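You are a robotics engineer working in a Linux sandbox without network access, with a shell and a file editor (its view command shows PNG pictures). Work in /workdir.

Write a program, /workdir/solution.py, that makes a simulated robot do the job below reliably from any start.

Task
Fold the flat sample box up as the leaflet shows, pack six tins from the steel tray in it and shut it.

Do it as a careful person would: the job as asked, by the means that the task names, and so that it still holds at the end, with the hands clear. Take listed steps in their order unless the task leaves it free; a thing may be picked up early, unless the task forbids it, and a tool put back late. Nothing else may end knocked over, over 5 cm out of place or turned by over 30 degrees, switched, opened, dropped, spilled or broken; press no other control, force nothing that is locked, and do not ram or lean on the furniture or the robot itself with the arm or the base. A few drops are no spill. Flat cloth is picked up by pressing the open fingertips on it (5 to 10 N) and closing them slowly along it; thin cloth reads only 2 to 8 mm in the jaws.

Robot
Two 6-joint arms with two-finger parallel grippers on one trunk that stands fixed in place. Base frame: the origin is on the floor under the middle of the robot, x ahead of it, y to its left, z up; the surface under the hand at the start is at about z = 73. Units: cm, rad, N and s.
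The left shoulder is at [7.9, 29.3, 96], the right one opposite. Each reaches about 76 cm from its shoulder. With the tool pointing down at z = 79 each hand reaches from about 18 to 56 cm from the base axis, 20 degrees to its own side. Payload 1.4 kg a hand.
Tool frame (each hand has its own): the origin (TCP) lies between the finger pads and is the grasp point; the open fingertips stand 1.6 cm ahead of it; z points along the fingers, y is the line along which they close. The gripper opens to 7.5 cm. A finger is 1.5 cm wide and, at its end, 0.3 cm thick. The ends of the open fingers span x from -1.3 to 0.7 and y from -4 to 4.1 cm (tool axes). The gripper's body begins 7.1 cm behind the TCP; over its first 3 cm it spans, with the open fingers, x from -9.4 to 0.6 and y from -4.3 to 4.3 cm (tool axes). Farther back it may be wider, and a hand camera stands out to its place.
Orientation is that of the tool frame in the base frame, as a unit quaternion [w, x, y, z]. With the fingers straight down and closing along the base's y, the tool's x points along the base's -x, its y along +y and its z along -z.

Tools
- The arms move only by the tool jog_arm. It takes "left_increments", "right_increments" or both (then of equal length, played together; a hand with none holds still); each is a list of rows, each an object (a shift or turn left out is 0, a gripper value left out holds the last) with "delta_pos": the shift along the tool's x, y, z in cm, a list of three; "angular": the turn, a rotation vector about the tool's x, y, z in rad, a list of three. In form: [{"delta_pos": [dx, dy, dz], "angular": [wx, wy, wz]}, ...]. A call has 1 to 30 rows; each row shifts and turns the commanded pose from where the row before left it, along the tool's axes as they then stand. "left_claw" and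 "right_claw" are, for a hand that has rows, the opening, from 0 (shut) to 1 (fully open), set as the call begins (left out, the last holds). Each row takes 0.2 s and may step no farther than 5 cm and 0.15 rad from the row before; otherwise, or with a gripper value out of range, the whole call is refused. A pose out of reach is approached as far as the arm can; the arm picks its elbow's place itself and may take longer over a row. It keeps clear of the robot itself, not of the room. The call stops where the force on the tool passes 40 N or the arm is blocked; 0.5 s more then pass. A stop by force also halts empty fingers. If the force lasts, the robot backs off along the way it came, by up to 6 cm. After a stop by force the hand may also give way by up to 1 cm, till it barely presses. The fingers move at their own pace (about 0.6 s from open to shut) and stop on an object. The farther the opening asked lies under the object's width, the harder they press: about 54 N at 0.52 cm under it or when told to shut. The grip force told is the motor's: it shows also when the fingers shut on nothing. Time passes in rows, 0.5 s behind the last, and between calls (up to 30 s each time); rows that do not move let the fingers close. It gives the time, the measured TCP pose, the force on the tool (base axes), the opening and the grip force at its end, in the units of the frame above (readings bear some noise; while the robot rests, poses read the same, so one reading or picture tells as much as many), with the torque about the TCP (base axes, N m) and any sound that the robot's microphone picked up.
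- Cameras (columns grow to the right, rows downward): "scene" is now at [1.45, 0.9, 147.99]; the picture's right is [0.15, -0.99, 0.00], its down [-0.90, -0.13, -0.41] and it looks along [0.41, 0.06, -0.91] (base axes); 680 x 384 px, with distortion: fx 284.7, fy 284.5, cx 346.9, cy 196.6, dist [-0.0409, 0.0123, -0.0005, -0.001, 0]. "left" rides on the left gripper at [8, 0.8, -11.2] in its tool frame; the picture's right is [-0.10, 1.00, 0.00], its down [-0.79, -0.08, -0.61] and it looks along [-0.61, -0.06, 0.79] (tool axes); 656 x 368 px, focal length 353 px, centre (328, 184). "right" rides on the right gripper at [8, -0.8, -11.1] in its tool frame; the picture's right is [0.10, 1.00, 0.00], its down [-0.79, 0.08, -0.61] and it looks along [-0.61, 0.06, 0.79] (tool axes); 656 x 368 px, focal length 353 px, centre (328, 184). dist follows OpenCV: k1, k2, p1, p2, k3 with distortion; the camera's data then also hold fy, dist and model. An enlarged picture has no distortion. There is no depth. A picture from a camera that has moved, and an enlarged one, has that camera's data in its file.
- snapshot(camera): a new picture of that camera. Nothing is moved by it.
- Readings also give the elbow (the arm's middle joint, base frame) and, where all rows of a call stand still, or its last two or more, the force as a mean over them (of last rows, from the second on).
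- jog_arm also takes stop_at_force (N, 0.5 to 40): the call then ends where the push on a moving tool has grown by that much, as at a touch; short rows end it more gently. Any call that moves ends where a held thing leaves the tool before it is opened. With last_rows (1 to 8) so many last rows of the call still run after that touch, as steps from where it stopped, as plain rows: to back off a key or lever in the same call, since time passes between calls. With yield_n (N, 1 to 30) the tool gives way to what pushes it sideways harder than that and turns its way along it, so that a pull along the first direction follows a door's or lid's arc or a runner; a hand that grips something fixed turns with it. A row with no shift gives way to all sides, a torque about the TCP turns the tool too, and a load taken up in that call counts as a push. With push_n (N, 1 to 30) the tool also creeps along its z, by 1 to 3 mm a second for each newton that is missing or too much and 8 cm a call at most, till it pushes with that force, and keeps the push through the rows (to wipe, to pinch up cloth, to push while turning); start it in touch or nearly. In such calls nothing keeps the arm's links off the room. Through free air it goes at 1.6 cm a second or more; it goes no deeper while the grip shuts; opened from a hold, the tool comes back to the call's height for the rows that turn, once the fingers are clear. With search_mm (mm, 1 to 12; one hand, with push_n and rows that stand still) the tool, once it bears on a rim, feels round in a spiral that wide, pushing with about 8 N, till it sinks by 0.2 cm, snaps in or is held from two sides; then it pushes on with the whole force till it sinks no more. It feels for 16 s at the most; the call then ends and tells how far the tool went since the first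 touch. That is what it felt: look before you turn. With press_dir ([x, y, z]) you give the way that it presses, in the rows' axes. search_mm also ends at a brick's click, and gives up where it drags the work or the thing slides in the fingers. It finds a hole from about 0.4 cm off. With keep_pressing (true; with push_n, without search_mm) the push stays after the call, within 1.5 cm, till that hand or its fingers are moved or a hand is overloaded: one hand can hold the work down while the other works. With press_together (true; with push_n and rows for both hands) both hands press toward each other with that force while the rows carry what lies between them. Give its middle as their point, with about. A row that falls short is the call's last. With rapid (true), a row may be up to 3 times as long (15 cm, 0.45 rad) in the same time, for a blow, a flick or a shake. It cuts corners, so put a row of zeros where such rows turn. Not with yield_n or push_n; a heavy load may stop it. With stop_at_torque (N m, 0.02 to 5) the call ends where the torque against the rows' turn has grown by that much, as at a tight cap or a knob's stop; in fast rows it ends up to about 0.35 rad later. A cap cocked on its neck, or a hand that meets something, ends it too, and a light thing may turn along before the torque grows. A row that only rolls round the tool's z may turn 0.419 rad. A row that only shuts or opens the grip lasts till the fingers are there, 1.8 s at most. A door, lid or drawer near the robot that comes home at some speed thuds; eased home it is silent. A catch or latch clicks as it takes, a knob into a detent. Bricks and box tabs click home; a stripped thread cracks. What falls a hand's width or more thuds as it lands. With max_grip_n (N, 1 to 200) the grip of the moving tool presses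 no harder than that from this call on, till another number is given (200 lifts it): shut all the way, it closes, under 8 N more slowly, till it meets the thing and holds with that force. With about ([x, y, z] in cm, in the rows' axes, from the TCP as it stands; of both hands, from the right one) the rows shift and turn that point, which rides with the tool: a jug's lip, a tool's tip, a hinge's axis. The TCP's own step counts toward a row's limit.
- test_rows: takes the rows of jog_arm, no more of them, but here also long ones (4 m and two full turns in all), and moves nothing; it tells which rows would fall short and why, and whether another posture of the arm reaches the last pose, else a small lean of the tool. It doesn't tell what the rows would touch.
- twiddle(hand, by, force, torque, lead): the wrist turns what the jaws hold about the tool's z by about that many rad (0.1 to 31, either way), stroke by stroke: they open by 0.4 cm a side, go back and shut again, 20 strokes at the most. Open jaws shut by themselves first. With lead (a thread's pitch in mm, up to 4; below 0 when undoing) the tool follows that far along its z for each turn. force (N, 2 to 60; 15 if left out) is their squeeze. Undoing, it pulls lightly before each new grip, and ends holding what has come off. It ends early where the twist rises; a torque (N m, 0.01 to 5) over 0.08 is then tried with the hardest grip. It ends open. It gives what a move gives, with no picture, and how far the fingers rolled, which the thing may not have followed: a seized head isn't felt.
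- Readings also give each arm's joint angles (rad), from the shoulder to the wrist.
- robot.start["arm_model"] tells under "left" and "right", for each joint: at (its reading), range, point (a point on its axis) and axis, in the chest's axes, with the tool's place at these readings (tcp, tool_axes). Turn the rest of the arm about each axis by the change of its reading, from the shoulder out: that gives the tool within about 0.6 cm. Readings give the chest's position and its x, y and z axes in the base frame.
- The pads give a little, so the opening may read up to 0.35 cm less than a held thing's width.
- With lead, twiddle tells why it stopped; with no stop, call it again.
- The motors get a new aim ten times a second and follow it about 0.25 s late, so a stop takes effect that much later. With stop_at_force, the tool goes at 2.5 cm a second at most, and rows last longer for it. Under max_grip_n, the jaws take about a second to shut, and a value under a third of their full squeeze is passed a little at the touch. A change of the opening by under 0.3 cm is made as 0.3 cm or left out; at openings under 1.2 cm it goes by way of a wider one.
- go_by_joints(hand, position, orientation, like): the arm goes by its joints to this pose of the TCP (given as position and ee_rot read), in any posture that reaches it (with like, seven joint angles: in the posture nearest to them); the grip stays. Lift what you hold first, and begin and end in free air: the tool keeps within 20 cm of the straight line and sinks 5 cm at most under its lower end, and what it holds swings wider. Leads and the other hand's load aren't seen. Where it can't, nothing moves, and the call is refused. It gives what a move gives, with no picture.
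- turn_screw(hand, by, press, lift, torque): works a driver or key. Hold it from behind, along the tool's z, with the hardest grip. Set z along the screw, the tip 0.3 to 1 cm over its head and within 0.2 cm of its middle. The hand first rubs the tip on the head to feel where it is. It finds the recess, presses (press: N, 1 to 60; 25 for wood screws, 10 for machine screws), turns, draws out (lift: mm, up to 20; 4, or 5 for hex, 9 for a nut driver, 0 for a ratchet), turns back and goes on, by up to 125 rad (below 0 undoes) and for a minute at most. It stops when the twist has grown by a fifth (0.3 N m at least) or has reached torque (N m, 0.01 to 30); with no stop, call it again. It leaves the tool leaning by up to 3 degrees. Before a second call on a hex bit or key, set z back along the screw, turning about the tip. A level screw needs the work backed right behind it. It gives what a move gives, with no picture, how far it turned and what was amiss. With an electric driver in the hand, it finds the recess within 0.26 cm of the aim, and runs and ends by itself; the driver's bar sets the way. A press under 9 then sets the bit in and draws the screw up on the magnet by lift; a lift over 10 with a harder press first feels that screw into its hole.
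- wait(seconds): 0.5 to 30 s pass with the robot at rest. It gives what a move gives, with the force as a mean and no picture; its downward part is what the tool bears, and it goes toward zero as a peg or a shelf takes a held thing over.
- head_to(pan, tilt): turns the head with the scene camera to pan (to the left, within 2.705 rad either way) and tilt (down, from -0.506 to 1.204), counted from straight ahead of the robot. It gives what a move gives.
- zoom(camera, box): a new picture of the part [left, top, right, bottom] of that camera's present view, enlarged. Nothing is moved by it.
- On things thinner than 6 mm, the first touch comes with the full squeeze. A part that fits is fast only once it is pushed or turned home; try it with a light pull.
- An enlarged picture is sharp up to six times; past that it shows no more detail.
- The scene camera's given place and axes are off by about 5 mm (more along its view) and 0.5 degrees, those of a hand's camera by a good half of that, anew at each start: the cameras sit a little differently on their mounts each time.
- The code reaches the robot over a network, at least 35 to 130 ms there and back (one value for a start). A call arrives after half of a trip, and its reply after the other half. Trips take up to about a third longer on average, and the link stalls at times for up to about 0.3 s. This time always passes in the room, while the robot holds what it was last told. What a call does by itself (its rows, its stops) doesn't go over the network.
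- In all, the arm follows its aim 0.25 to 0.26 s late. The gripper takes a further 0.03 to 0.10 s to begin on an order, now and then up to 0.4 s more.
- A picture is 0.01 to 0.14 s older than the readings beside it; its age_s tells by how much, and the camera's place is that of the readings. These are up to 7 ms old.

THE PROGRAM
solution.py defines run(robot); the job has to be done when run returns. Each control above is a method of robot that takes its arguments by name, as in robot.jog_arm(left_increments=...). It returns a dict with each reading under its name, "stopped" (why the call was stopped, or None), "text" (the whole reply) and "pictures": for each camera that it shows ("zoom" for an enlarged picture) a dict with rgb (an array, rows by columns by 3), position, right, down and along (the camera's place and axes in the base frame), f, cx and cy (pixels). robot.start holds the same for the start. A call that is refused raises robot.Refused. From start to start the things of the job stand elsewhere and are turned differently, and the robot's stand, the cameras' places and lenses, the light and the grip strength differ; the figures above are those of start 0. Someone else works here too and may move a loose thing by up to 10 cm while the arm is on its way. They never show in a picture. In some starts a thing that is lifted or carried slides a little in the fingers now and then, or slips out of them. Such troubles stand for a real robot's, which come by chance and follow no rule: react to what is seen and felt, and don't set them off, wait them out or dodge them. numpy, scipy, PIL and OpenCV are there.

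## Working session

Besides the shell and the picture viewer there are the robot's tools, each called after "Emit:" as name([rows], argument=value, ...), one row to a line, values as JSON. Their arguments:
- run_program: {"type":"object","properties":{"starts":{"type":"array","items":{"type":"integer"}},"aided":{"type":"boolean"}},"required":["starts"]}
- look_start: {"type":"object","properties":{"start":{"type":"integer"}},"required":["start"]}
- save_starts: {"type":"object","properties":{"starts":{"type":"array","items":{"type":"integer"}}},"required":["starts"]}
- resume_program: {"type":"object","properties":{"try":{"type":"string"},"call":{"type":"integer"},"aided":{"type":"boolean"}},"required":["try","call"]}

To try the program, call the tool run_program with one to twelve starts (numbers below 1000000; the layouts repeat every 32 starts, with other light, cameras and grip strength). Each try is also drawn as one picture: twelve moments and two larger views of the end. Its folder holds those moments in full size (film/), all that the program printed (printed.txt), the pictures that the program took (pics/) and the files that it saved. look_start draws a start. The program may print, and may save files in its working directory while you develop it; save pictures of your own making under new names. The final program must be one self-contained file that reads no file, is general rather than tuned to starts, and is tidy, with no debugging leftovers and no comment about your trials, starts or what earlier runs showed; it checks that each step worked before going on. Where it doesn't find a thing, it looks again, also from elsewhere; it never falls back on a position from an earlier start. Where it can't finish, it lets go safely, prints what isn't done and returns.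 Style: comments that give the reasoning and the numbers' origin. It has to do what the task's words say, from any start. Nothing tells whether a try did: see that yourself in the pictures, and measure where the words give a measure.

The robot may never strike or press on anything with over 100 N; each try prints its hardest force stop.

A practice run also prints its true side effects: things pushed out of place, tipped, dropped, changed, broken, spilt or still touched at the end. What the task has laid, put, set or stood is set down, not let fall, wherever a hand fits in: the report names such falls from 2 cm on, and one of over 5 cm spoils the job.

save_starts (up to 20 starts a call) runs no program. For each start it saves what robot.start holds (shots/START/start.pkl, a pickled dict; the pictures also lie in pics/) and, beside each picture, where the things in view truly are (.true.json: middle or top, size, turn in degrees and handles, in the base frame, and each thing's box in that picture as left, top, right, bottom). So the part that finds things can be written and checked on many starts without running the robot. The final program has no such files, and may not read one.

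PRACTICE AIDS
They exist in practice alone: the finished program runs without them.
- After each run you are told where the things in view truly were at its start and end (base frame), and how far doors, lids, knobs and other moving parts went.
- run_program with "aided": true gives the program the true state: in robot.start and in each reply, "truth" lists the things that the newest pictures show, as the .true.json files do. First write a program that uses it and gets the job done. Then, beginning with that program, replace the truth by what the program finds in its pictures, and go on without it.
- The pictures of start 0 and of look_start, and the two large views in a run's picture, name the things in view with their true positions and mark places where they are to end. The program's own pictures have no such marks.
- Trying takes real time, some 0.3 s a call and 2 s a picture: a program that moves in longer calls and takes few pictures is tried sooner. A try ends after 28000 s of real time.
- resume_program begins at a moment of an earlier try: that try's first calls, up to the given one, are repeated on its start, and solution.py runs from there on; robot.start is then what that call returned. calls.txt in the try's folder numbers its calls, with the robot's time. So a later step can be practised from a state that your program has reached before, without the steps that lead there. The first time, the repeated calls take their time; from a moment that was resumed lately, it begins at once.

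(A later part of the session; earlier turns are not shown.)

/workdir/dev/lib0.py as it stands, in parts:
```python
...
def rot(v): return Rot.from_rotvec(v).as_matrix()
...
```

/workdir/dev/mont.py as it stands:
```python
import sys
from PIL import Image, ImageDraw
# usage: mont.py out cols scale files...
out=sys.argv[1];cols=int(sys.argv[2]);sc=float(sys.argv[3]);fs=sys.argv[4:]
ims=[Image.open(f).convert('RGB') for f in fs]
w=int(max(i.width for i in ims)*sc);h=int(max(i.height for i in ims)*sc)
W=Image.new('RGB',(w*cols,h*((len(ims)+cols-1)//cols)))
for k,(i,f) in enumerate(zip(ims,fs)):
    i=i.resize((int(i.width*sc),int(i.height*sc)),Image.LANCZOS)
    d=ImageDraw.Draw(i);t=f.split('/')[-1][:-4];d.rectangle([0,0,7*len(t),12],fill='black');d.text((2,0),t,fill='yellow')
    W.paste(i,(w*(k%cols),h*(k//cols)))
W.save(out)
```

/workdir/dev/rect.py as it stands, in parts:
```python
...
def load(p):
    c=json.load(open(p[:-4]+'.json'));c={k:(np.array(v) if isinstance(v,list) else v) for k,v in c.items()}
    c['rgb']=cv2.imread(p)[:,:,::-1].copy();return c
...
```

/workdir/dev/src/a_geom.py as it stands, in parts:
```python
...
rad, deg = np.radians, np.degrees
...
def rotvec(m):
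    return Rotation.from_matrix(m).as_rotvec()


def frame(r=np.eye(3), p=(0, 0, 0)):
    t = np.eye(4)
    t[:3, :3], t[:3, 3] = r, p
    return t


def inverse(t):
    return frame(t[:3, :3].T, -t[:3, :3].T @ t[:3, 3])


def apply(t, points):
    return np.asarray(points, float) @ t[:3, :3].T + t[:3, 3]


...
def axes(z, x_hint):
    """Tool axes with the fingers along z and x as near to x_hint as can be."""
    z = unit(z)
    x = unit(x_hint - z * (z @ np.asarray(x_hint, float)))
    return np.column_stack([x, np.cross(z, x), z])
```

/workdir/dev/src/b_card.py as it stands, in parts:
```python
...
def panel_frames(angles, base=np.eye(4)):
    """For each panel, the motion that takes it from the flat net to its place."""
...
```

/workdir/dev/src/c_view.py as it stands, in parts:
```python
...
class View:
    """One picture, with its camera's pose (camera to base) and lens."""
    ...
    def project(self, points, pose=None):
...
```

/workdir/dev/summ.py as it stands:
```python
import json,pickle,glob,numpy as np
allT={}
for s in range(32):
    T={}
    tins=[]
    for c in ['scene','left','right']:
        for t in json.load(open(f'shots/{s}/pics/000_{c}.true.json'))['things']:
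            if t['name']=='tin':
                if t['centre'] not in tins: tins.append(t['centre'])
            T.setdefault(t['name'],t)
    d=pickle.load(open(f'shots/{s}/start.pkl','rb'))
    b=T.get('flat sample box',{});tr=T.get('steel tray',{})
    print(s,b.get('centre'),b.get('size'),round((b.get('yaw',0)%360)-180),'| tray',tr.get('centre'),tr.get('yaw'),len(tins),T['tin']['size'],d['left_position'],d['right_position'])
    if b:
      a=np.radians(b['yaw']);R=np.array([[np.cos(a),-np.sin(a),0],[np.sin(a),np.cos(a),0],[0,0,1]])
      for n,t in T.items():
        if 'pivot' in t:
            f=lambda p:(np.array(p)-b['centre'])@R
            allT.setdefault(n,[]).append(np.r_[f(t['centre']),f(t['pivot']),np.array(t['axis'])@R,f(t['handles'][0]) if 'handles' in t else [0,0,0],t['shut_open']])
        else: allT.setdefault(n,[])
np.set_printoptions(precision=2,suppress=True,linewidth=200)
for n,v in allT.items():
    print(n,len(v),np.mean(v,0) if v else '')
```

```bash
cd /workdir && cat > dev/src/d_arm.py <<'EOF'


# ---------------------------------------------------------------- the arms
# Link sizes (cm) and joint ranges (rad) are those of robot.start["arm_model"].
# The left arm is the mirror image of the right one.
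SIGN = {"left": -1, "right": 1}
SHOULDER_OUT, SHOULDER_Z, UPPER_ARM, FOREARM, FOREARM_BEND, WRIST_LINK = 2.0, 96.0, 26.4, 25.22, 0.2403, 7.39
WRIST_TO_TCP = np.array([4.41, 0.0, 16.63])
JOINT_LOW = np.array([-2.583, -1.536, 0.035, -1.536, 0.035, -2.059])
JOINT_HIGH = np.array([3.019, 2.059, 3.054, 1.536, 3.107, 2.059])


def arm_base(hand):
    return np.array([6.0, -30.0 * SIGN[hand], 0.0])


def arm_chain(hand, q):
    """The tool's pose for six joint angles, and each joint's point and axis."""
    s = SIGN[hand]
    plane = rot(Z * s * q[0])
    out, across = plane[:, 0], plane[:, 1]
    points = [arm_base(hand), arm_base(hand) + SHOULDER_OUT * out + SHOULDER_Z * Z]
    for length, slope in ((UPPER_ARM, q[1]), (FOREARM, q[1] + q[2] - FOREARM_BEND), (WRIST_LINK, sum(q[1:4]))):
        points.append(points[-1] + length * (np.sin(slope) * out + np.cos(slope) * Z))
    wrist = plane @ rot(Y * sum(q[1:4])) @ rot(X * s * (q[4] - np.pi / 2))
    r = wrist @ rot(Z * s * q[5])
    joint_axes = [s * Z, across, across, across, s * wrist[:, 0], s * wrist[:, 2]]
    return frame(r, points[-1] + r @ WRIST_TO_TCP), np.array(points + points[-1:]), np.array(joint_axes)


def arm_angles(hand, poses):
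    """Elbow-up joint angles for tool poses (any number), and the room left to the nearest joint limit."""
    s = SIGN[hand]
    r = poses[..., :3, :3]
    wrist = poses[..., :3, 3] - r @ WRIST_TO_TCP - arm_base(hand)
    bearing = np.arctan2(wrist[..., 1], wrist[..., 0])
    c, n = np.cos(bearing)[..., None], np.sin(bearing)[..., None]
    out, across = c * r[..., 0, :] + n * r[..., 1, :], c * r[..., 1, :] - n * r[..., 0, :]
    pitch = np.arctan2(out[..., 2], r[..., 2, 2]) % (2 * np.pi)
    far = np.hypot(wrist[..., 0], wrist[..., 1]) - SHOULDER_OUT - WRIST_LINK * np.sin(pitch)
    up = wrist[..., 2] - SHOULDER_Z - WRIST_LINK * np.cos(pitch)
    cosine = (far ** 2 + up ** 2 - UPPER_ARM ** 2 - FOREARM ** 2) / (2 * UPPER_ARM * FOREARM)
    bend = np.arccos(np.clip(cosine, -1, 1))
    lean = np.arctan2(far, up) - np.arctan2(FOREARM * np.sin(bend), UPPER_ARM + FOREARM * np.cos(bend))
    q = np.stack([s * bearing, lean, bend + FOREARM_BEND, pitch - lean - bend - FOREARM_BEND,
                  np.pi / 2 - s * np.arcsin(np.clip(across[..., 2], -1, 1)),
                  s * np.arctan2(across[..., 0], across[..., 1])], -1)
    room = np.minimum(q - JOINT_LOW, JOINT_HIGH - q).min(-1)
    return q, np.minimum(room, np.where(cosine < 1, 0.5 * bend - 0.1, -0.1 - 3 * (cosine - 1)))
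EOF
cat > /tmp/t.py <<'EOF'
import pickle
exec(''.join(open(f'/workdir/dev/src/{n}.py').read() for n in ('a_geom','d_arm')))
np.set_printoptions(precision=3,suppress=True,linewidth=200)
d=pickle.load(open('/workdir/runs/013_start15/data.pkl','rb'))
def tool(r,h):
    q=r[h+'_ee_rot'];return frame(Rotation.from_quat([*q[1:],q[0]]).as_matrix(),r[h+'_position'])
for h,r,p in d['views'][::3]:
    q=np.array(r[h+'_joint angles'])[[0,1,3,4,5,6]];T=tool(r,h);F=arm_chain(h,q)[0]
    print(h,F[:3,3]-T[:3,3],deg(rotvec(F[:3,:3].T@T[:3,:3])),arm_angles(h,T)[0]-q,arm_angles(h,T)[1])
print(r['text'])
EOF
python3 /tmp/t.py
```

```text
left [-0.017  0.023 -0.015] [-0.027 -0.012  0.086] [ 0.    -0.    -0.001 -0.     0.    -0.001] 0.7055804949001941
left [-0.02  -0.029  0.019] [-0.055  0.08  -0.04 ] [-0.001  0.001 -0.001  0.002  0.001  0.001] 0.6136542350187821
left [-0.073 -0.022 -0.006] [-0.013 -0.047 -0.098] [-0.002  0.    -0.    -0.001 -0.001  0.   ] 0.7196602020366741
left [-0.031 -0.012 -0.03 ] [-0.089 -0.035 -0.213] [-0.001 -0.001  0.    -0.001  0.     0.003] 0.04191860087468763
left [-0.013  0.009  0.014] [-0.042  0.09  -0.078] [ 0.     0.001 -0.001 -0.     0.002  0.002] 0.4853149834340216
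right [-0.028 -0.024  0.018] [-0.021 -0.025 -0.015] [ 0.     0.001 -0.001 -0.    -0.001 -0.   ] 0.7438150750570152
right [-0.016  0.037  0.022] [-0.031  0.024 -0.018] [-0.001  0.001 -0.001  0.001  0.    -0.001] 0.2594862613433113
right [0.01  0.    0.035] [-0.05  -0.07  -0.091] [ 0.001 -0.     0.002 -0.003  0.001 -0.001] 0.7221265158174228
right [ 0.008 -0.06  -0.004] [-0.026  0.005 -0.142] [ 0.001  0.    -0.001  0.    -0.    -0.001] 0.401672244746182
right [ 0.011 -0.074  0.041] [-0.064 -0.016 -0.001] [ 0.002  0.001  0.001 -0.001 -0.001  0.001] 0.6924944836160818
t: 51.9
left_position: [30.02, 38.01, 94.98]
left_ee_rot: [0.0, -0.148, 0.989, 0.0]
left_wrist_force: [1.3, 0.9, -0.3]
left_moment: [-0.02, -0.07, -0.01]
left_grip_width: 0.0
left_gripper_force: 43.4
left_joint angles: [-0.318, 0.103, 0.0, 1.838, 1.201, 1.571, -0.023]
left_elbow: [10.49, 31.49, 122.31]
right_position: [35.7, -35.67, 81.4]
right_ee_rot: [0.074, -0.422, 0.888, 0.17]
right_wrist_force: [4.9, -2.2, -1.9]
right_moment: [-0.05, 0.04, -0.06]
right_grip_width: 0.0
right_gripper_force: 43.5
right_joint angles: [-0.257, 0.461, 0.0, 1.946, 0.845, 1.215, -1.164]
right_elbow: [19.3, -33.51, 119.59]
chest position: [-0.01, 0.01, 96.01]
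chest axes: [[1.0, -0.0001, 0.0], [0.0001, 1.0, 0.0], [0.0, 0.0, 1.0]]
head pan, tilt: [-0.098, 1.098]
```

```bash
cd /workdir && head -30 runs/012_start3/log.txt | cut -c1-220; cat runs/012_start3/printed.txt | head; python3 dev/summ.py
```

```text
1 l tip [30.19 37.96 95.3 ] err [ 0.19 -0.04  0.3 ] F [0.2, 0.0, 1.6]  
2 r tip [ 34.   -35.98  95.07] err [-0.01  0.03  0.07] F [-4.6, 2.2, -2.3]  
5 l tip [3.51 0.21 8.29] err [0.49 0.23 0.28] F [-9.2, 5.7, -0.4]  
6 l tip [3.22 0.23 2.36] err [0.2  0.23 0.36] F [-3.1, 2.9, 2.5]  
touch left [ 3.31 -0.13  1.46] [3.  0.  0.4] [-6.5, 5.0, 8.8]
11 l tip [ 0.16 -0.79  1.63] err [ 1.63 -0.7   1.16] F [6.6, -3.0, 2.3]  
12 l tip [ 0.21 -0.74  1.36] err [ 0.9  -0.68  1.7 ] F [-6.0, 7.4, 14.3]  
[ 46.6 -11.   73. ]
14 r tip [-16.59  -2.22   9.92] err [-0.08 -0.22 -0.07] F [-1.6, -0.1, 0.0]  
15 r tip [-16.63  -2.18  -1.38] err [-0.13 -0.18  0.12] F [-0.8, 1.1, 3.0]  
down M [-0.02, 0.04, -0.02] {} [array([ 0.1 , -0.01,  0.1 ])]
17 r tip [-14.1   -2.54  -2.16] err [-1.07 -0.57 -0.55] F [-8.2, -1.0, 6.4]  
under M [0.0, -0.15, -0.13] {} [array([ 0.29, -0.22,  0.1 ])]
19 r tip [-14.11  -2.49   0.44] err [-0.74 -0.52 -0.48] F [-1.7, -0.4, -7.5]  
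20 M [0.04, -0.03, -0.09] {'right side': 6.3} [array([ 0.38, -0.32,  0.1 ])]
21 r tip [-13.94  -2.36  -1.32] err [-0.69 -0.38 -0.32] F [-3.4, -1.9, 3.9]  
back M [-0.02, 0.05, 0.01] {} [array([ 0.48, -0.33,  0.1 ])]
23 r tip [-13.99  -2.55   1.44] err [-1.11 -0.58 -0.67] F [-2.3, -0.7, -5.8]  
40 M [0.03, -0.06, 0.02] {'right side': 8.2} [array([ 0.48, -0.33,  0.1 ])]
25 r tip [-13.79  -2.37  -1.2 ] err [-0.54 -0.39 -0.2 ] F [-1.8, 1.1, 4.7]  
back M [-0.06, 0.07, -0.07] {} [array([ 0.58, -0.43,  0.1 ])]
27 r tip [-13.5   -2.95   2.21] err [-1.44 -0.99 -0.85] F [-4.0, 0.2, -6.4]  
60 M [0.04, -0.08, -0.06] {'right side': 12.3, 'left side': 0.7} [array([ 0.77, -0.64,  0.3 ])]
29 r tip [-12.88  -2.32   1.56] err [ 0.29 -0.27  2.54] F [-2.5, -0.5, 8.1] stopped in row 7 (right hand): the force on the tool passed its limit at 64 N (the readings are from after the stop); the commanded pose is now 
back M [-0.11, 0.05, -0.03] {'right side': -0.9, 'right back ear': 0.8, 'front wall': 0.6, 'left side': 0.8, 'left front ear': 0.6, 'right front ear': 1.3} [array([ 0.97, -0.65,  0.2 ])]
31 r tip [-12.84  -2.34   1.47] err [-2.68 -0.47 -2.38] F [-4.0, 0.1, 10.3] stopped in row 3 (right hand): the force on the tool passed its limit at 46 N (the readings are from after the stop); the commanded pose is now 
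90 M [-0.09, 0.1, -0.01] {'right side': -3.9, 'right back ear': 2.8, 'front wall': 0.6, 'left side': 0.8, 'back wall': -0.8, 'left front ear': 0.6, 'right front ear': 1.3} [array([ 0.87, -0.65,  0.4 ])]
33 r tip [-13.27  -2.14   1.33] err [ 0.07 -0.11  1.69] F [-8.9, -0.6, 17.7] stopped in row 13 (right hand): the force on the tool passed its limit at 61 N (the readings are from after the stop); the commanded pose is no
back M [-0.12, 0.23, -0.02] {'right side': -8.1, 'right back ear': 2.4, 'front wall': 1.0, 'left side': 1.3, 'back wall': -1.2, 'left front ear': 1.3, 'right front ear': 1.5} [array([ 0.87, -0.65,  0.5 ])]
35 r tip [-13.28  -2.13   1.28] err [-4.41 -0.35 -2.51] F [-6.6, 0.8, 17.4] stopped in row 2 (right hand): the force on the tool passed its limit at 50 N (the readings are from after the stop); the commanded pose is now 
0 [35.2, -18.2, 73.1] [19.3, 15.3, 0.3] 17 | tray [40.9, 16.2, 73.6] -23.0 6 [4.6, 4.6, 2.2] [35.47, 17.37, 94.3] [26.35, -6.95, 98.38]
1 [46.2, -3.3, 73.1] [19.3, 15.3, 0.3] -15 | tray [44.5, 26.2, 73.6] 102.0 6 [4.6, 4.6, 2.2] [28.73, 26.98, 102.0] [27.44, -0.17, 94.39]
2 [45.8, -8.0, 73.1] [19.3, 15.3, 0.3] -16 | tray [44.4, 30.2, 73.6] 136.0 6 [4.6, 4.6, 2.2] [28.76, 36.74, 94.25] [27.31, 0.62, 94.3]
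3 [48.9, -9.9, 73.1] [19.3, 15.3, 0.3] 2 | tray None None 6 [4.6, 4.6, 2.2] [32.45, 22.74, 99.9] [27.22, -2.3, 94.42]
4 [50.8, -13.6, 73.1] [19.3, 15.3, 0.3] 8 | tray [47.6, 17.2, 73.6] 4.0 6 [4.6, 4.6, 2.2] [33.69, 20.71, 94.29] [32.88, -6.72, 94.32]
5 [41.0, -16.2, 73.1] [19.3, 15.3, 0.3] -7 | tray None None 6 [4.6, 4.6, 2.2] [23.69, 48.59, 99.92] [26.74, -6.08, 98.42]
6 [42.6, -9.8, 73.1] [19.3, 15.3, 0.3] -6 | tray None None 6 [4.6, 4.6, 2.2] [28.67, 27.33, 98.17] [27.33, -1.01, 94.3]
7 [48.8, -17.4, 73.1] [19.3, 15.3, 0.3] 31 | tray None None 6 [4.6, 4.6, 2.2] [23.46, 48.9, 100.72] [26.62, -6.74, 98.72]
8 [39.9, -9.2, 73.1] [19.3, 15.3, 0.3] 26 | tray [50.6, 17.6, 73.6] -124.0 6 [4.6, 4.6, 2.2] [33.9, 20.67, 94.27] [32.42, -8.03, 94.31]
9 [38.7, -15.8, 73.1] [19.3, 15.3, 0.3] 22 | tray None None 6 [4.6, 4.6, 2.2] [28.36, 57.2, 94.31] [31.74, -10.36, 94.32]
10 [38.3, -23.4, 73.1] [19.3, 15.3, 0.3] 3 | tray None None 6 [4.6, 4.6, 2.2] [30.3, 14.35, 101.45] [36.52, -15.16, 94.28]
11 [33.4, -8.3, 73.1] [19.3, 15.3, 0.3] 13 | tray [34.1, 27.7, 73.6] 61.0 6 [4.6, 4.6, 2.2] [29.68, 32.55, 100.21] [27.27, 0.89, 94.35]
12 [47.9, -20.1, 73.1] [19.3, 15.3, 0.3] 2 | tray None None 6 [4.6, 4.6, 2.2] [24.99, 47.44, 98.97] [31.78, -10.6, 97.77]
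13 [47.1, -26.9, 73.1] [19.3, 15.3, 0.3] 35 | tray None None 6 [4.6, 4.6, 2.2] [26.6, 45.88, 96.29] [34.81, -18.68, 94.31]
14 [45.2, -5.4, 73.1] [19.3, 15.3, 0.3] -25 | tray [52.7, 22.0, 73.6] -99.0 6 [4.6, 4.6, 2.2] [35.73, 25.33, 94.27] [26.73, -6.15, 98.54]
15 [44.3, -13.4, 73.1] [19.3, 15.3, 0.3] -6 | tray [45.0, 16.6, 73.6] -114.0 6 [4.6, 4.6, 2.2] [33.78, 20.74, 94.25] [31.54, -11.17, 96.34]
16 [36.9, -8.8, 73.1] [19.3, 15.3, 0.3] -8 | tray None None 6 [4.6, 4.6, 2.2] [24.77, 30.74, 102.62] [27.15, 1.13, 94.33]
17 [44.1, -15.6, 73.1] [19.3, 15.3, 0.3] 14 | tray [46.9, 19.9, 73.6] -88.0 6 [4.6, 4.6, 2.2] [35.67, 23.9, 94.29] [26.59, -6.22, 100.53]
18 [42.4, -25.9, 73.1] [19.3, 15.3, 0.3] -4 | tray [46.7, 16.1, 73.6] 136.0 6 [4.6, 4.6, 2.2] [35.32, 24.66, 94.27] [32.04, -9.57, 94.3]
19 [44.5, -16.5, 73.1] [19.3, 15.3, 0.3] -27 | tray None None 6 [4.6, 4.6, 2.2] [29.66, 55.88, 94.32] [31.53, -10.96, 94.32]
20 [54.5, -13.9, 73.1] [19.3, 15.3, 0.3] -29 | tray [55.9, 21.3, 73.6] -172.0 6 [4.6, 4.6, 2.2] [36.76, 23.35, 94.29] [26.66, -6.68, 100.01]
21 [35.1, -16.9, 73.1] [19.3, 15.3, 0.3] -22 | tray [33.6, 15.3, 73.6] -99.0 6 [4.6, 4.6, 2.2] [29.18, 16.21, 98.11] [26.6, -6.05, 99.98]
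22 [42.2, -7.5, 73.1] [19.3, 15.3, 0.3] -4 | tray None None 6 [4.6, 4.6, 2.2] [30.69, 25.12, 101.84] [27.03, -4.6, 98.55]
23 [46.0, -27.2, 73.1] [19.3, 15.3, 0.3] -6 | tray None None 6 [4.6, 4.6, 2.2] [25.75, 46.42, 97.38] [36.18, -15.78, 94.4]
24 [39.5, -13.9, 73.1] [19.3, 15.3, 0.3] 13 | tray [37.9, 19.6, 73.6] 95.0 6 [4.6, 4.6, 2.2] [32.02, 23.14, 94.28] [27.01, -3.98, 94.31]
25 [44.3, -6.1, 73.1] [19.3, 15.3, 0.3] -27 | tray None None 6 [4.6, 4.6, 2.2] [21.07, 51.1, 99.9] [27.21, -3.02, 98.24]
26 [49.3, -24.7, 73.1] [19.3, 15.3, 0.3] -4 | tray [56.4, 8.3, 73.6] -61.0 6 [4.6, 4.6, 2.2] [36.26, 15.73, 94.37] [30.04, -14.51, 101.92]
27 [51.1, -23.6, 73.1] [19.3, 15.3, 0.3] -28 | tray [57.0, 11.2, 73.6] 40.0 6 [4.6, 4.6, 2.2] [29.93, 15.07, 99.98] [29.96, -14.4, 100.63]
28 [52.4, -24.8, 73.1] [19.3, 15.3, 0.3] 6 | tray [45.2, 9.7, 73.6] -153.0 6 [4.6, 4.6, 2.2] [25.71, 46.7, 96.22] [36.23, -15.7, 94.32]
29 [51.6, -12.6, 73.1] [19.3, 15.3, 0.3] -3 | tray [54.7, 18.6, 73.6] -88.0 6 [4.6, 4.6, 2.2] [30.59, 25.13, 94.23] [26.67, -6.55, 98.69]
30 [44.4, -30.2, 73.1] [19.3, 15.3, 0.3] 9 | tray [37.3, 2.5, 73.6] -90.0 6 [4.6, 4.6, 2.2] [32.86, 6.42, 94.3] [31.99, -23.22, 98.91]
31 [48.8, -10.2, 73.1] [19.3, 15.3, 0.3] -27 | tray None None 6 [4.6, 4.6, 2.2] [30.9, 24.79, 101.09] [27.1, -4.35, 100.03]
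flat sample box 0 
tin 0 
flat sample box inside 0 
steel tray 0 
flat sample box wall top 31 [ -0.01 -12.9    0.     0.01 -12.56   0.    -1.     0.     0.     0.     0.     0.    90.     0.  ]
flat sample box inner wall 28 [ -0.01 -15.65   0.    -0.   -13.24   0.    -1.     0.     0.    -0.   -17.27   0.    90.     0.  ]
flat sample box front wall 30 [ -0.01 -10.13   0.     0.01  -7.66   0.    -1.     0.     0.     0.     0.     0.    90.     0.  ]
flat sample box right front ear 32 [ 12.1  -10.25   0.    12.17  -7.32   0.    -1.     0.     0.    11.67 -12.52   0.    90.     0.  ]
flat sample box right side 32 [12.12 -0.    0.    9.65  0.01  0.   -0.   -1.    0.    0.    0.    0.   90.    0.  ]
flat sample box left front ear 13 [-12.11 -10.26   0.   -12.19  -7.32   0.    -1.     0.     0.   -11.13 -12.52   0.    90.     0.  ]
flat sample box left side 6 [-12.13  -0.     0.    -9.66   0.02   0.     0.     1.     0.     0.     0.     0.    90.     0.  ]
flat sample box right back ear 27 [12.09 10.08  0.   12.18  7.33  0.    1.   -0.    0.   11.68 12.16  0.   90.    0.  ]
flat sample box right lid wing 12 [11.08 20.06  0.    9.21 19.74  0.   -0.   -1.    0.   12.51 21.18  0.   90.    0.  ]
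flat sample box back wall 26 [ 0.01 10.13  0.    0.    7.67  0.    1.   -0.    0.    0.    0.    0.   90.    0.  ]
flat sample box lid 3 [ 0.13 19.72  0.    0.07 12.57  0.    1.   -0.01  0.    0.    0.    0.   90.    0.  ]
```

View /workdir/runs/012_start3/film.png

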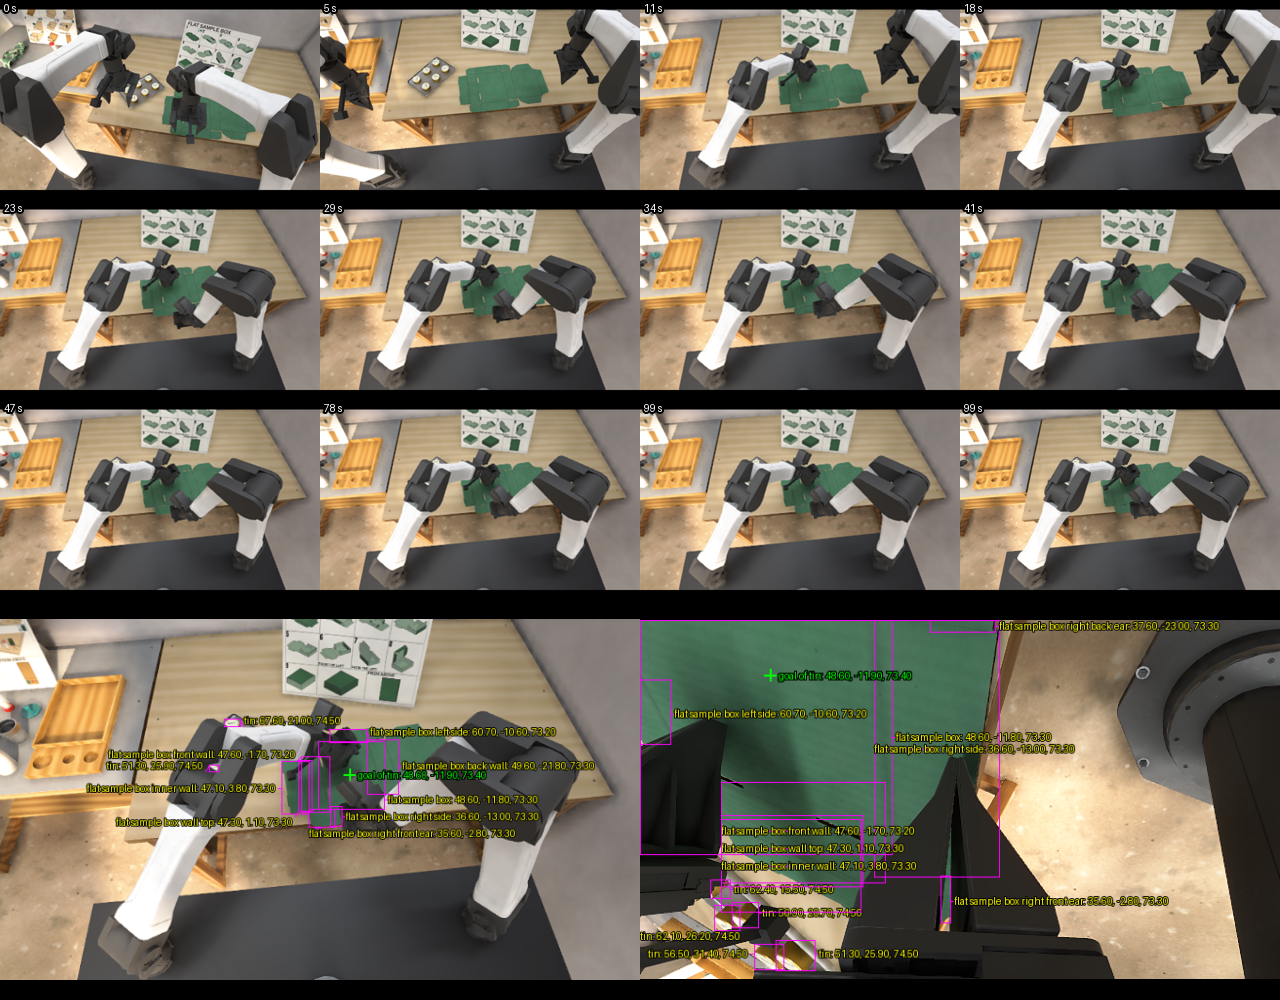

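```bash
cd /workdir && cat > /tmp/t.py <<'EOF'
exec(''.join(open(f'/workdir/dev/src/{n}.py').read() for n in ('a_geom','b_card','d_arm')))
np.set_printoptions(precision=2,suppress=True,linewidth=200)
B=frame(np.eye(3),[45.2,-11,73])
for hand in ('right','left'):
 for side in (1,-1):
  for skew in (-40,-20,0,20,40):
    z=np.array([np.cos(rad(skew)),np.sin(rad(skew)),0]);R=axes(z,side*Y)
    G=frame(R,np.array([-11.3,0,0.15])-1.6*z)
    T=np.array([panel_frames({'near':a},B)['near']@G for a in (20,40,60,90,120,140,160)])
    q,room=arm_angles(hand,T)
    print(hand,side,skew,room,apply(T[0],-WRIST_TO_TCP),apply(T[0],[8,0,-12]))
EOF
python3 /tmp/t.py
```

```text
right 1 -40 [-0.43 -0.99 -0.8  -0.39 -0.38 -1.26 -2.52] [18.21 -2.66 79.46] [29.04  3.87 75.52]
right 1 -20 [-0.68 -0.57 -0.41 -0.16  0.   -0.65 -2.09] [16.48 -8.91 80.09] [24.56  1.17 77.15]
right 1 0 [-0.38 -0.09 -0.08  0.03  0.18 -0.37 -1.39] [ 16.87 -15.41  79.95] [21.22 -3.   78.37]
right 1 20 [-0.82 -0.07  0.15  0.19  0.27 -0.05 -0.72] [ 19.32 -21.38  79.06] [19.42 -8.13 79.02]
right 1 40 [-0.74 -0.13  0.31  0.32  0.36  0.18 -0.34] [ 23.54 -26.1   77.52] [ 19.38 -13.61  79.04]
right -1 -40 [ 0.33  0.53  0.49  0.15 -0.52 -1.56 -2.53] [23.54  4.1  77.52] [19.38 -8.39 79.04]
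right -1 -20 [ 0.3   0.62  0.75  0.54 -0.16 -1.22 -2.52] [19.32 -0.62 79.06] [ 19.42 -13.87  79.02]
right -1 0 [ 0.26  0.55  0.73  0.7   0.15 -0.7  -2.19] [16.87 -6.59 79.95] [ 21.22 -19.    78.37]
right -1 20 [-0.47  0.27  0.44  0.82  0.39 -0.34 -1.59] [ 16.48 -13.09  80.09] [ 24.56 -23.17  77.15]
right -1 40 [-0.88 -0.21  0.3   0.8   0.57 -0.   -0.78] [ 18.21 -19.34  79.46] [ 29.04 -25.87  75.52]
left 1 -40 [ 0.09  0.56  0.83  0.64  0.31 -0.65 -2.46] [18.21 -2.66 79.46] [29.04  3.87 75.52]
left 1 -20 [ 0.58  0.74  0.66  0.41 -0.79 -2.51 -4.34] [16.48 -8.91 80.09] [24.56  1.17 77.15]
left 1 0 [ 0.38  0.48  0.38 -0.27 -2.43 -4.11 -5.77] [ 16.87 -15.41  79.95] [21.22 -3.   78.37]
left 1 20 [-0.76 -0.52 -0.84 -2.08 -3.97 -5.42 -6.8 ] [ 19.32 -21.38  79.06] [19.42 -8.13 79.02]
left 1 40 [-3.49 -3.   -3.06 -3.89 -5.29 -6.35 -7.36] [ 23.54 -26.1   77.52] [ 19.38 -13.61  79.04]
left -1 -40 [-0.11 -0.05 -0.22 -0.36 -0.37 -0.28 -0.66] [23.54  4.1  77.52] [19.38 -8.39 79.04]
left -1 -20 [ 0.05 -0.21 -0.33 -0.35 -0.23 -0.88 -2.45] [19.32 -0.62 79.06] [ 19.42 -13.87  79.02]
left -1 0 [-0.37 -0.54 -0.53 -0.4  -0.85 -2.48 -4.07] [16.87 -6.59 79.95] [ 21.22 -19.    78.37]
left -1 20 [-0.82 -1.02 -0.8  -0.51 -2.43 -4.02 -5.51] [ 16.48 -13.09  80.09] [ 24.56 -23.17  77.15]
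left -1 40 [-1.34 -0.88 -1.08 -2.17 -4.   -5.36 -6.65] [ 18.21 -19.34  79.46] [ 29.04 -25.87  75.52]
```

```bash
cd /workdir && grep -h "commanded" runs/*/log.txt runs/*/printed.txt | cut -c60-700 | sort -u | head -8; head -5 runs/012_start3/calls.txt | cut -c1-300; cat runs/008_start15/log.txt | cut -c1-200 | tail -30
```

```text
 -0.7] stopped in row 5 (left hand): the force on the tool changed by as much as was asked; the commanded pose now lies on the row's line, as far along as the tool got ["stopped in row 5 (left hand): the force on the tool changed by as much as was asked; the commanded pose now lies on the row's line, as far along as the tool got"]
 row 1 (right hand): the force on the tool passed its limit at 54 N (the readings are from after the stop); the commanded pose is now the measured one ['stops so far: 1, the hardest at 54 N', 'stopped in row 1 (right hand): the force on the tool passed its limit at 54 N (the readings are from after the stop); the commanded pose is now the measured one']
 row 5 (right hand): the force on the tool passed its limit at 44 N (the readings are from after the stop); the commanded pose is now the measured one ['stops so far: 2, the hardest at 54 N', 'stopped in row 5 (right hand): the force on the tool passed its limit at 44 N (the readings are from after the stop); the commanded pose is now the measured one']
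-2.5, -0.5, 8.1] stopped in row 7 (right hand): the force on the tool passed its limit at 64 N (the readings are from after the stop); the commanded pose is now the measured one 
-4.0, 0.1, 10.3] stopped in row 3 (right hand): the force on the tool passed its limit at 46 N (the readings are from after the stop); the commanded pose is now the measured one 
-6.6, 0.8, 17.4] stopped in row 2 (right hand): the force on the tool passed its limit at 50 N (the readings are from after the stop); the commanded pose is now the measured one 
-8.9, -0.6, 17.7] stopped in row 13 (right hand): the force on the tool passed its limit at 61 N (the readings are from after the stop); the commanded pose is now the measured one 
-9.1, 1.9, 23.5] stopped in row 2 (right hand): the force on the tool passed its limit at 54 N (the readings are from after the stop); the commanded pose is now the measured one 
1 1.4 s jog_arm
2 3.8 s jog_arm
3 5.0 s head_to
4 5.0 s snapshot
5 8.4 s jog_arm
15 r tip [-15.51  -2.35   0.39] err [-0.99 -0.23  0.06] F [-5.4, -1.0, 7.8]  
16 r tip [-15.46  -2.38   0.37] err [-1.42 -0.21  0.04] F [-6.7, -1.2, 13.3]  
17 r tip [-15.43  -2.4    0.41] err [-1.88 -0.2   0.07] F [-6.5, -0.2, 9.3]  
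push {} [array([0. , 0. , 0.1])]
19 r tip [-13.67  -1.88   1.28] err [-0.15  0.13 -0.16] F [1.5, 0.8, -4.0]  
lift {} [array([ 0.41, -0.06,  0.2 ])]
21 r tip [-13.39  -1.98   2.23] err [-0.08  0.02 -0.21] F [-2.0, -0.3, -1.7]  
lift {} [array([ 0.41, -0.06,  0.2 ])]
23 r tip [-13.23  -2.03   2.57] err [-0.19 -0.02 -0.21] F [-0.2, 1.4, -3.7]  
40 {} [array([ 0.41, -0.06,  0.2 ])]
25 r tip [-13.44  -1.98   2.14] err [-0.07  0.02 -0.02] F [0.5, -0.7, 2.5]  
back {} [array([ 0.41, -0.06,  0.2 ])]
27 r tip [-12.2   -2.     3.67] err [-0.12  0.01 -0.13] F [-0.1, 0.3, -3.0]  
60 {} [array([ 0.41, -0.06,  0.2 ])]
29 r tip [-13.36  -1.92   2.11] err [ 0.02  0.07 -0.05] F [1.6, -0.2, 1.5]  
back {} [array([ 0.41, -0.06,  0.1 ])]
31 r tip [-10.14  -1.98   4.54] err [ 0.    0.02 -0.05] F [-3.9, -2.7, 1.2]  
90 {} [array([ 0.41, -0.06,  0.1 ])]
33 r tip [-13.38  -1.96   2.17] err [-0.    0.04  0.01] F [0.3, -0.5, 2.6]  
back {} [array([ 0.41, -0.06,  0.1 ])]
35 r tip [-8.08 -2.    4.28] err [-0.    0.   -0.02] F [-3.7, -0.7, 2.1]  
120 {} [array([ 0.41, -0.06,  0.1 ])]
37 r tip [-13.46  -1.91   2.23] err [-0.08  0.09  0.07] F [-0.4, -1.1, 1.8]  
back {} [array([ 0.41, -0.06,  0.1 ])]
39 r tip [-6.89 -2.15  3.41] err [-0.   -0.15 -0.13] F [-4.6, -1.4, 1.6]  
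140 {} [array([ 0.41, -0.06,  0.1 ])]
41 r tip [-13.48  -1.91   2.2 ] err [-0.1   0.1   0.04] F [0.0, -0.8, 2.0]  
back {} [array([ 0.41, -0.06,  0.1 ])]
wait {} [array([ 0.41, -0.06,  0.1 ])]
wait {} [array([ 0.41, -0.06,  0.1 ])]
```

```bash
cd /workdir && cat > dev/lib1.py <<'EOF'

np.set_printoptions(precision=2,suppress=True,linewidth=250)
D=np.diag([-1.,1,-1])
TIP=np.array([-0.2,0,1.5])
def tool(r,h):
    q=r[h+'_ee_rot'];return frame(Rotation.from_quat([*q[1:],q[0]]).as_matrix(),r[h+'_position'])
def at_tip(p,R): return frame(R,np.array(p,float)-R@TIP)
def between(a,b,t): return frame(a[:3,:3]@rot(t*rotvec(a[:3,:3].T@b[:3,:3])),a[:3,3]+t*(b[:3,3]-a[:3,3]))
class Bot:
    def __init__(s,robot):
        s.r=robot;s.last=robot.start;s.cmd={h:tool(s.last,h) for h in SIGN};s.f=open('log.txt','w');s.n=0;s.B=np.eye(4)
    def log(s,*a): print(s.n,*a,file=s.f,flush=True)
    def dense(s,h,poses,step):
        out=[s.cmd[h]]
        for p in poses:
            a=out[-1];n=int(max(1,np.ceil(np.linalg.norm(p[:3,3]-a[:3,3])/step),np.ceil(np.linalg.norm(rotvec(a[:3,:3].T@p[:3,:3]))/min(.14,.12*step))))
            out+=[between(a,p,(i+1)/n) for i in range(n)]
        return out
    def move(s,step=2,quiet=False,**kw):
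        P={h:s.dense(h,kw[h] if isinstance(kw[h],list) else [kw[h]],step) for h in SIGN if h in kw}
        for h in P: del kw[h]
        n=max(map(len,P.values()))
        for h in P:
            t=np.linspace(0,len(P[h])-1,n);p=P[h]
            P[h]=[between(p[int(x)],p[min(int(x)+1,len(p)-1)],x%1) for x in t]
        for i in range(0,n-1,30):
            rows={h+'_increments':[{'delta_pos':list((inverse(a)@b)[:3,3]),'angular':list(rotvec((inverse(a)@b)[:3,:3]))} for a,b in zip(P[h][i:i+30],P[h][i+1:i+31])] for h in P}
            r=s.r.jog_arm(**rows,**kw);s.n+=1;s.last=r
            bad=r['stopped'] or 'out of reach' in r['text'] or 'short' in r['text']
            for h in P: s.cmd[h]=tool(r,h) if bad else P[h][min(i+30,n-1)]
            if bad: break
        ex=[l for l in r['text'].split('\n') if not l.startswith(('left_','right_','chest','head','t:')) and 'allow a turn' not in l and 'so far' not in l]
        if not quiet or ex:
            for h in P: s.show(h,ex)
        return r
    def show(s,h,ex=''):
        r=s.last;T=tool(r,h)
        s.log(h[0],'tip',s.loc(s.tip(h)),'err',(T[:3,3]-s.cmd[h][:3,3])@s.B[:3,:3],deg(rotvec(T[:3,:3]@s.cmd[h][:3,:3].T))@s.B[:3,:3],'F',np.array(r[h+'_wrist_force'])@s.B[:3,:3],'M',np.array(r[h+'_moment'])@s.B[:3,:3],'w',r[h+'_grip_width'],r[h+'_gripper_force'],ex or '')
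    def claw(s,h,w,rows=3,**kw): return s.move(**{h:[s.cmd[h]]*rows,h+'_claw':w/7.5},**kw)
    def jump(s,h,T):
        q,room=arm_angles(h,T)
        r=s.r.go_by_joints(hand=h,position=list(T[:3,3]),orientation=list(np.roll(Rotation.from_matrix(T[:3,:3]).as_quat(),1)),like=list(np.insert(q,2,0)));s.n+=1
        s.last=r;s.cmd[h]=T;s.show(h,r['stopped'])
    def loc(s,p): return apply(inverse(s.B),p)
    def tip(s,h): return apply(tool(s.last,h),TIP)
    def shifted(s,h,d): return frame(np.eye(3),s.B[:3,:3]@np.array(d,float))@s.cmd[h]
    def touch(s,h,f=8,step=0.4):
        for i in range(14):
            r=s.move(**{h:s.shifted(h,[0,0,-step])},step=0.2,quiet=True)
            if r[h+'_wrist_force'][2]>f: break
        s.show(h,'touch')
    def look(s,tag='',c='scene',setB=False):
        r=s.r.snapshot(camera=c);s.n+=1;s.pic=r['pictures'][c];return s.tell(r,tag,setB)
    def tell(s,r,tag,setB=False):
        tr=r.get('truth',[]);s.ang={t['name'][16:]:t['now'] for t in tr if 'now' in t}
        t=[t for t in tr if t['name']=='flat sample box']
        B=frame(rot([0,0,rad(t[0]['yaw']+180)]),[*t[0]['centre'][:2],73]) if t else s.B
        s.log('LOOK',tag,{k:v for k,v in s.ang.items() if abs(v)>1},(s.loc(t[0]['centre']),t[0]['yaw']) if t else '')
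        if setB: s.B=B
        return r
    def zoom_at(s,p,w,tag='',setB=False):
        x,y=View(s.pic).project(np.array(p,float));h=w*384/680;x=np.clip(x,w/2,680-w/2);y=np.clip(y,h/2,384-h/2);s.n+=1
        return s.tell(s.r.zoom(camera='scene',box=[int(x-w/2),int(y-h/2),int(x+w/2),int(y+h/2)]),tag,setB)
    def park(s):
        s.move(left=at_tip([30,38,95],rot([0,0,.3])@D),right=at_tip([34,-40,95],D),left_claw=0,right_claw=0,step=4)
        s.r.head_to(pan=-0.1,tilt=1.1);s.n+=1
        s.look('start',setB=True)
EOF
cat > dev/mk.sh <<'EOF'
#!/bin/bash
# experiment build: dev/mk.sh e5
cd /workdir; cat dev/src/a_geom.py dev/src/b_card.py dev/src/c_view.py dev/src/d_arm.py dev/lib1.py dev/$1.py > solution.py
EOF
chmod +x dev/mk.sh
cat > dev/e5.py <<'EOF'
def run(robot):
    b=Bot(robot);b.park()
    RL=axes([0.2,-0.8,-1],[-.3,1,0])
    b.move(left=b.B@at_tip([3,-2,8],RL),step=4);b.move(left=b.B@at_tip([3,-2,2.0],RL));b.touch('left',8)
    b.move(left=b.shifted('left',[-6,0,0]),step=0.5);b.move(left=b.shifted('left',[1.5,0,0]),step=0.5)
    b.move(left=b.shifted('left',[0,0,6]));b.move(left=at_tip([30,38,95],rot([0,0,.3])@D),step=4)
    b.look('dragged',setB=True)
    def G(a,back=0,skew=5):
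        z=np.array([np.cos(rad(skew)),np.sin(rad(skew)),0])
        return b.B@panel_frames({'near':a})['near']@frame(axes(z,-Y),np.array([-11.6-back,0,0.15])-1.6*z)
    b.jump('right',frame(np.eye(3),[0,0,8])@G(25,4))
    b.move(right=G(25,3.5),right_claw=0.6);b.move(right=b.shifted('right',[0,0,-2.2]));b.look('before','right')
    b.move(right=frame(np.eye(3),[0,0,-0.6])@G(20,0),step=0.7);b.look('in','right')
    b.claw('right',0,rows=6,max_grip_n=25);b.look('grip','right')
    a0=20
    for a in (45,70,90,110,125):
        b.move(right=[G(x) for x in np.arange(a0,a+1,5)],step=1,right_claw=0);b.look('at %d'%a,'right')
        b.claw('right',6);b.look('let go','right')
        if a in(90,125):
            robot.wait(seconds=20);b.n+=1;b.look('waited','right');b.look()
        b.claw('right',0,rows=6);a0=a
    b.claw('right',7)
    b.move(right=b.shifted('right',[0,0,8]));b.look('end')
    b.move(right=at_tip([34,-40,95],D),step=4);b.zoom_at(b.B[:3,3],200,'end')
EOF
dev/mk.sh e5
```

```text
(no output)
```

Emit:
run_program(starts=[3], aided=true)

```text
start 3: the program ran to its end; ended at 117 s after 58 calls; force stops 0; side effects: none; picture: runs/014_start3/film.png
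truly, at the start (base frame, cm): flat sample box middle [48.9, -9.9, 73.1], turned -178.0 degrees; tin middle [56.9, 20.7, 74.5], turned -114.0 degrees; flat sample box inside top [48.9, -10.1, 73.3], turned -178.0 degrees; tin middle [62.4, 15.5, 74.5], turned -68.0 degrees; tin middle [67.6, 21.0, 74.5], turned -91.0 degrees; tin middle [51.3, 25.9, 74.5], turned -160.0 degrees; tin middle [62.1, 26.2, 74.5], turned -137.0 degrees; tin middle [56.5, 31.4, 74.5], turned 177.0 degrees; flat sample box right front ear middle [36.4, -0.1, 73.1], turned to -0.0 degrees (shut 90.0, open 0.0); flat sample box right side middle [36.8, -10.3, 73.1], turned to 0.0 degrees (shut 90.0, open 0.0); flat sample box right back ear middle [37.1, -20.4, 73.1], turned to 0.0 degrees (shut 90.0, open 0.0); flat sample box front wall middle [48.5, 0.2, 73.1], turned to -0.0 degrees (shut 90.0, open 0.0); flat sample box wall top middle [48.4, 3.0, 73.1], turned to -0.0 degrees (shut 90.0, open 0.0); flat sample box inner wall middle [48.4, 5.7, 73.1], turned to 0.0 degrees (shut 90.0, open 0.0); flat sample box back wall middle [49.2, -20.1, 73.1], turned to -0.0 degrees (shut 90.0, open 0.0); flat sample box right lid wing middle [38.5, -30.3, 73.1], turned to 0.0 degrees (shut 90.0, open 0.0)
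truly, at the end (base frame, cm): flat sample box middle [46.8, -10.6, 73.1], turned -178.0 degrees; tin middle [56.9, 20.7, 74.5], turned -114.0 degrees; flat sample box inside top [46.9, -10.8, 73.3], turned -178.0 degrees; tin middle [62.4, 15.5, 74.5], turned -68.0 degrees; tin middle [67.6, 21.0, 74.5], turned -91.0 degrees; tin middle [51.3, 25.9, 74.5], turned -160.0 degrees; tin middle [62.1, 26.2, 74.5], turned -137.0 degrees; tin middle [56.5, 31.4, 74.5], turned 177.0 degrees; flat sample box right lid wing middle [36.5, -31.1, 73.2], turned to 0.2 degrees (shut 90.0, open 0.0); flat sample box lid flap middle [47.9, -39.5, 73.1], turned to 0.0 degrees (shut 90.0, open 0.0); flat sample box lid middle [47.6, -30.3, 73.2], turned to -0.0 degrees (shut 90.0, open 0.0); flat sample box right back ear middle [35.1, -21.1, 73.2], turned to 0.5 degrees (shut 90.0, open 0.0); flat sample box back wall middle [47.2, -20.8, 73.2], turned to 0.0 degrees (shut 90.0, open 0.0); flat sample box left lid wing middle [58.6, -30.3, 73.2], turned to 0.0 degrees (shut 90.0, open 0.0); flat sample box right side middle [34.7, -11.1, 73.2], turned to 0.9 degrees (shut 90.0, open 0.0); steel tray middle [59.5, 23.5, 73.6], turned -133.0 degrees
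truly, parts that move: flat sample box right front ear turns from 90 (shut) to 0 (open) degrees: -0 at the start, -0 to 0.5 on the way, 0.5 at the end; flat sample box right side turns from 90 (shut) to 0 (open) degrees: 0 at the start, 0 to 0.9 on the way, 0.9 at the end; flat sample box right back ear turns from 90 (shut) to 0 (open) degrees: 0 at the start, 0 to 0.5 on the way, 0.5 at the end; flat sample box front wall turns from 90 (shut) to 0 (open) degrees: -0 at the start, -0 to 0.4 on the way, 0.3 at the end; flat sample box wall top turns from 90 (shut) to 0 (open) degrees: -0 at the start, -0 to -0 on the way, -0 at the end; flat sample box inner wall turns from 90 (shut) to 0 (open) degrees: 0 at the start, 0 to 0 on the way, -0 at the end; flat sample box back wall turns from 90 (shut) to 0 (open) degrees: -0 at the start, -0 to 0.2 on the way, 0 at the end; flat sample box right lid wing turns from 90 (shut) to 0 (open) degrees: 0 at the start, 0 to 0.2 on the way, 0.2 at the end
```

```bash
cd /workdir && cut -c1-260 runs/014_start3/log.txt | head -24; ls runs/014_start3/pics | grep png | tr '\n' ' '; python3 dev/mont.py /tmp/a.png 3 0.6 $(ls runs/014_start3/pics/*.png | sed -n 5,10p)
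```

```text
1 l tip [29.83 37.99 95.03] err [-0.16 -0.01  0.03] [-0.05  0.34  0.06] F [-5.  -1.5 -2.3] M [ 0.    0.04 -0.02] w 0.0 45.5 
1 r tip [ 34.17 -40.04  95.13] err [ 0.16 -0.02  0.13] [-0.57 -0.34 -0.23] F [-2.9  1.3 -0.3] M [-0.07  0.03 -0.08] w 0.0 45.7 
3 LOOK start {} (array([48.9, -9.9, 73.1]), -178.0)
4 l tip [ 3.59 -1.87  8.46] err [0.56 0.13 0.45] [-0.44 -0.61  0.53] F [ 0.97 -0.83  0.  ] M [-0.03  0.06  0.03] w 0.0 45.3 
5 l tip [ 3.17 -1.84  2.4 ] err [0.17 0.16 0.4 ] [-0.02 -0.12  0.3 ] F [-4.48  3.66  1.5 ] M [0.03 0.04 0.  ] w 0.0 45.4 
9 l tip [ 3.22 -2.08  1.36] err [ 0.21 -0.08  0.95] [-0.39 -0.49  0.16] F [-6.98  6.45  8.8 ] M [0.13 0.01 0.01] w 0.0 45.2 touch
10 l tip [-1.33 -2.73  1.53] err [ 1.59 -0.69  1.07] [-2.   -4.    0.17] F [ 6.52 -2.53  1.6 ] M [ 0.03 -0.09 -0.02] w 0.0 45.7 
11 l tip [-1.08 -2.49  1.39] err [ 0.4  -0.48  0.96] [-1.06 -1.12 -0.16] F [-6.02  5.21  7.3 ] M [ 0.03 -0.09  0.03] w 0.0 46.0 
12 l tip [-1.36 -2.09  6.35] err [ 0.14 -0.09 -0.05] [-0.09 -0.04 -0.17] F [-0.5   0.12 -2.6 ] M [-0.06 -0.04  0.  ] w 0.0 45.4 
13 l tip [-17.16  48.63  22.06] err [0.05 0.11 0.06] [-0.21 -0.14  0.17] F [-1.15 -1.46 -1.1 ] M [-0.02 -0.02  0.06] w 0.0 46.3 
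14 LOOK dragged {} (array([-3.73, -0.77,  0.1 ]), -177.0)
15 r tip [-15.23   0.02  10.49] err [-0.08 -0.16 -0.21] [-0.03  0.54 -0.23] F [-1.12 -0.34  4.4 ] M [-0.01  0.06 -0.01] w 0.0 45.4 
16 r tip [-15.17   0.2    9.57] err [0. 0. 0.] [0. 0. 0.] F [-0.02  1.5  -0.7 ] M [0.   0.05 0.03] w 4.55 0.2 ["right hand out of reach, approached as far as the arm can: row 1 (row 1: the arm would meet the robot's body; short by 0.6 cm and 0.0 rad)"]
17 r tip [-15.17   0.2    9.57] err [0. 0. 0.] [0. 0. 0.] F [ 0.94  0.75 -1.3 ] M [0.01 0.03 0.04] w 4.55 0.0 ["right hand out of reach, approached as far as the arm can: row 1 (row 1: the arm would meet the robot's body; short by 1.0 cm and 0.0 rad)"]
18 LOOK before {} (array([ 0. , -0. ,  0.1]), -177.0)
19 r tip [-15.17   0.2    9.57] err [0. 0. 0.] [0. 0. 0.] F [ 0.11  0.09 -0.7 ] M [0.03 0.06 0.03] w 4.55 0.1 ["right hand out of reach, approached as far as the arm can: row 1 (row 1: the arm would meet the robot's body; short by 0.7 cm and 0.0 rad)"]
20 LOOK in {} (array([ 0. , -0. ,  0.1]), -177.0)
21 r tip [-15.11   0.24   9.67] err [0.06 0.05 0.1 ] [-0.02 -0.11 -0.11] F [-0.08  0.3  -1.9 ] M [-0.03  0.    0.02] w 0.0 34.2 
22 LOOK grip {} (array([ 0. , -0. ,  0.1]), -177.0)
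23 r tip [-15.13   0.2    9.66] err [0. 0. 0.] [0. 0. 0.] F [-0.52  1.53 -1.3 ] M [ 0.02 -0.03  0.01] w 0.0 34.1 ["right hand out of reach, approached as far as the arm can: row 1 (row 1: the arm would meet the robot's body; short by 0.9 cm and 0.017 rad)"]
24 LOOK at 45 {} (array([ 0. , -0. ,  0.1]), -177.0)
25 r tip [-15.13   0.2    9.66] err [0. 0. 0.] [0. 0. 0.] F [ 0.41  0.18 -0.1 ] M [-0.03 -0.02  0.02] w 6.04 0.0 
26 LOOK let go {} (array([ 0. , -0. ,  0.1]), -177.0)
27 r tip [-15.13   0.21   9.66] err [0.   0.01 0.  ] [0. 0. 0.] F [-0.33 -0.48  0.3 ] M [-0.02 -0.05  0.03] w 0.0 33.0 
000_left.png 000_right.png 000_scene.png 003_scene.png 017_scene.png 021_right.png 023_right.png 026_right.png 028_right.png 030_right.png 034_right.png 036_right.png 040_right.png 042_right.png 045_right.png 046_scene.png 050_right.png 052_right.png 056_right.png 058_right.png 061_right.png 062_scene.png 067_scene.png 069_zoom.png 
```

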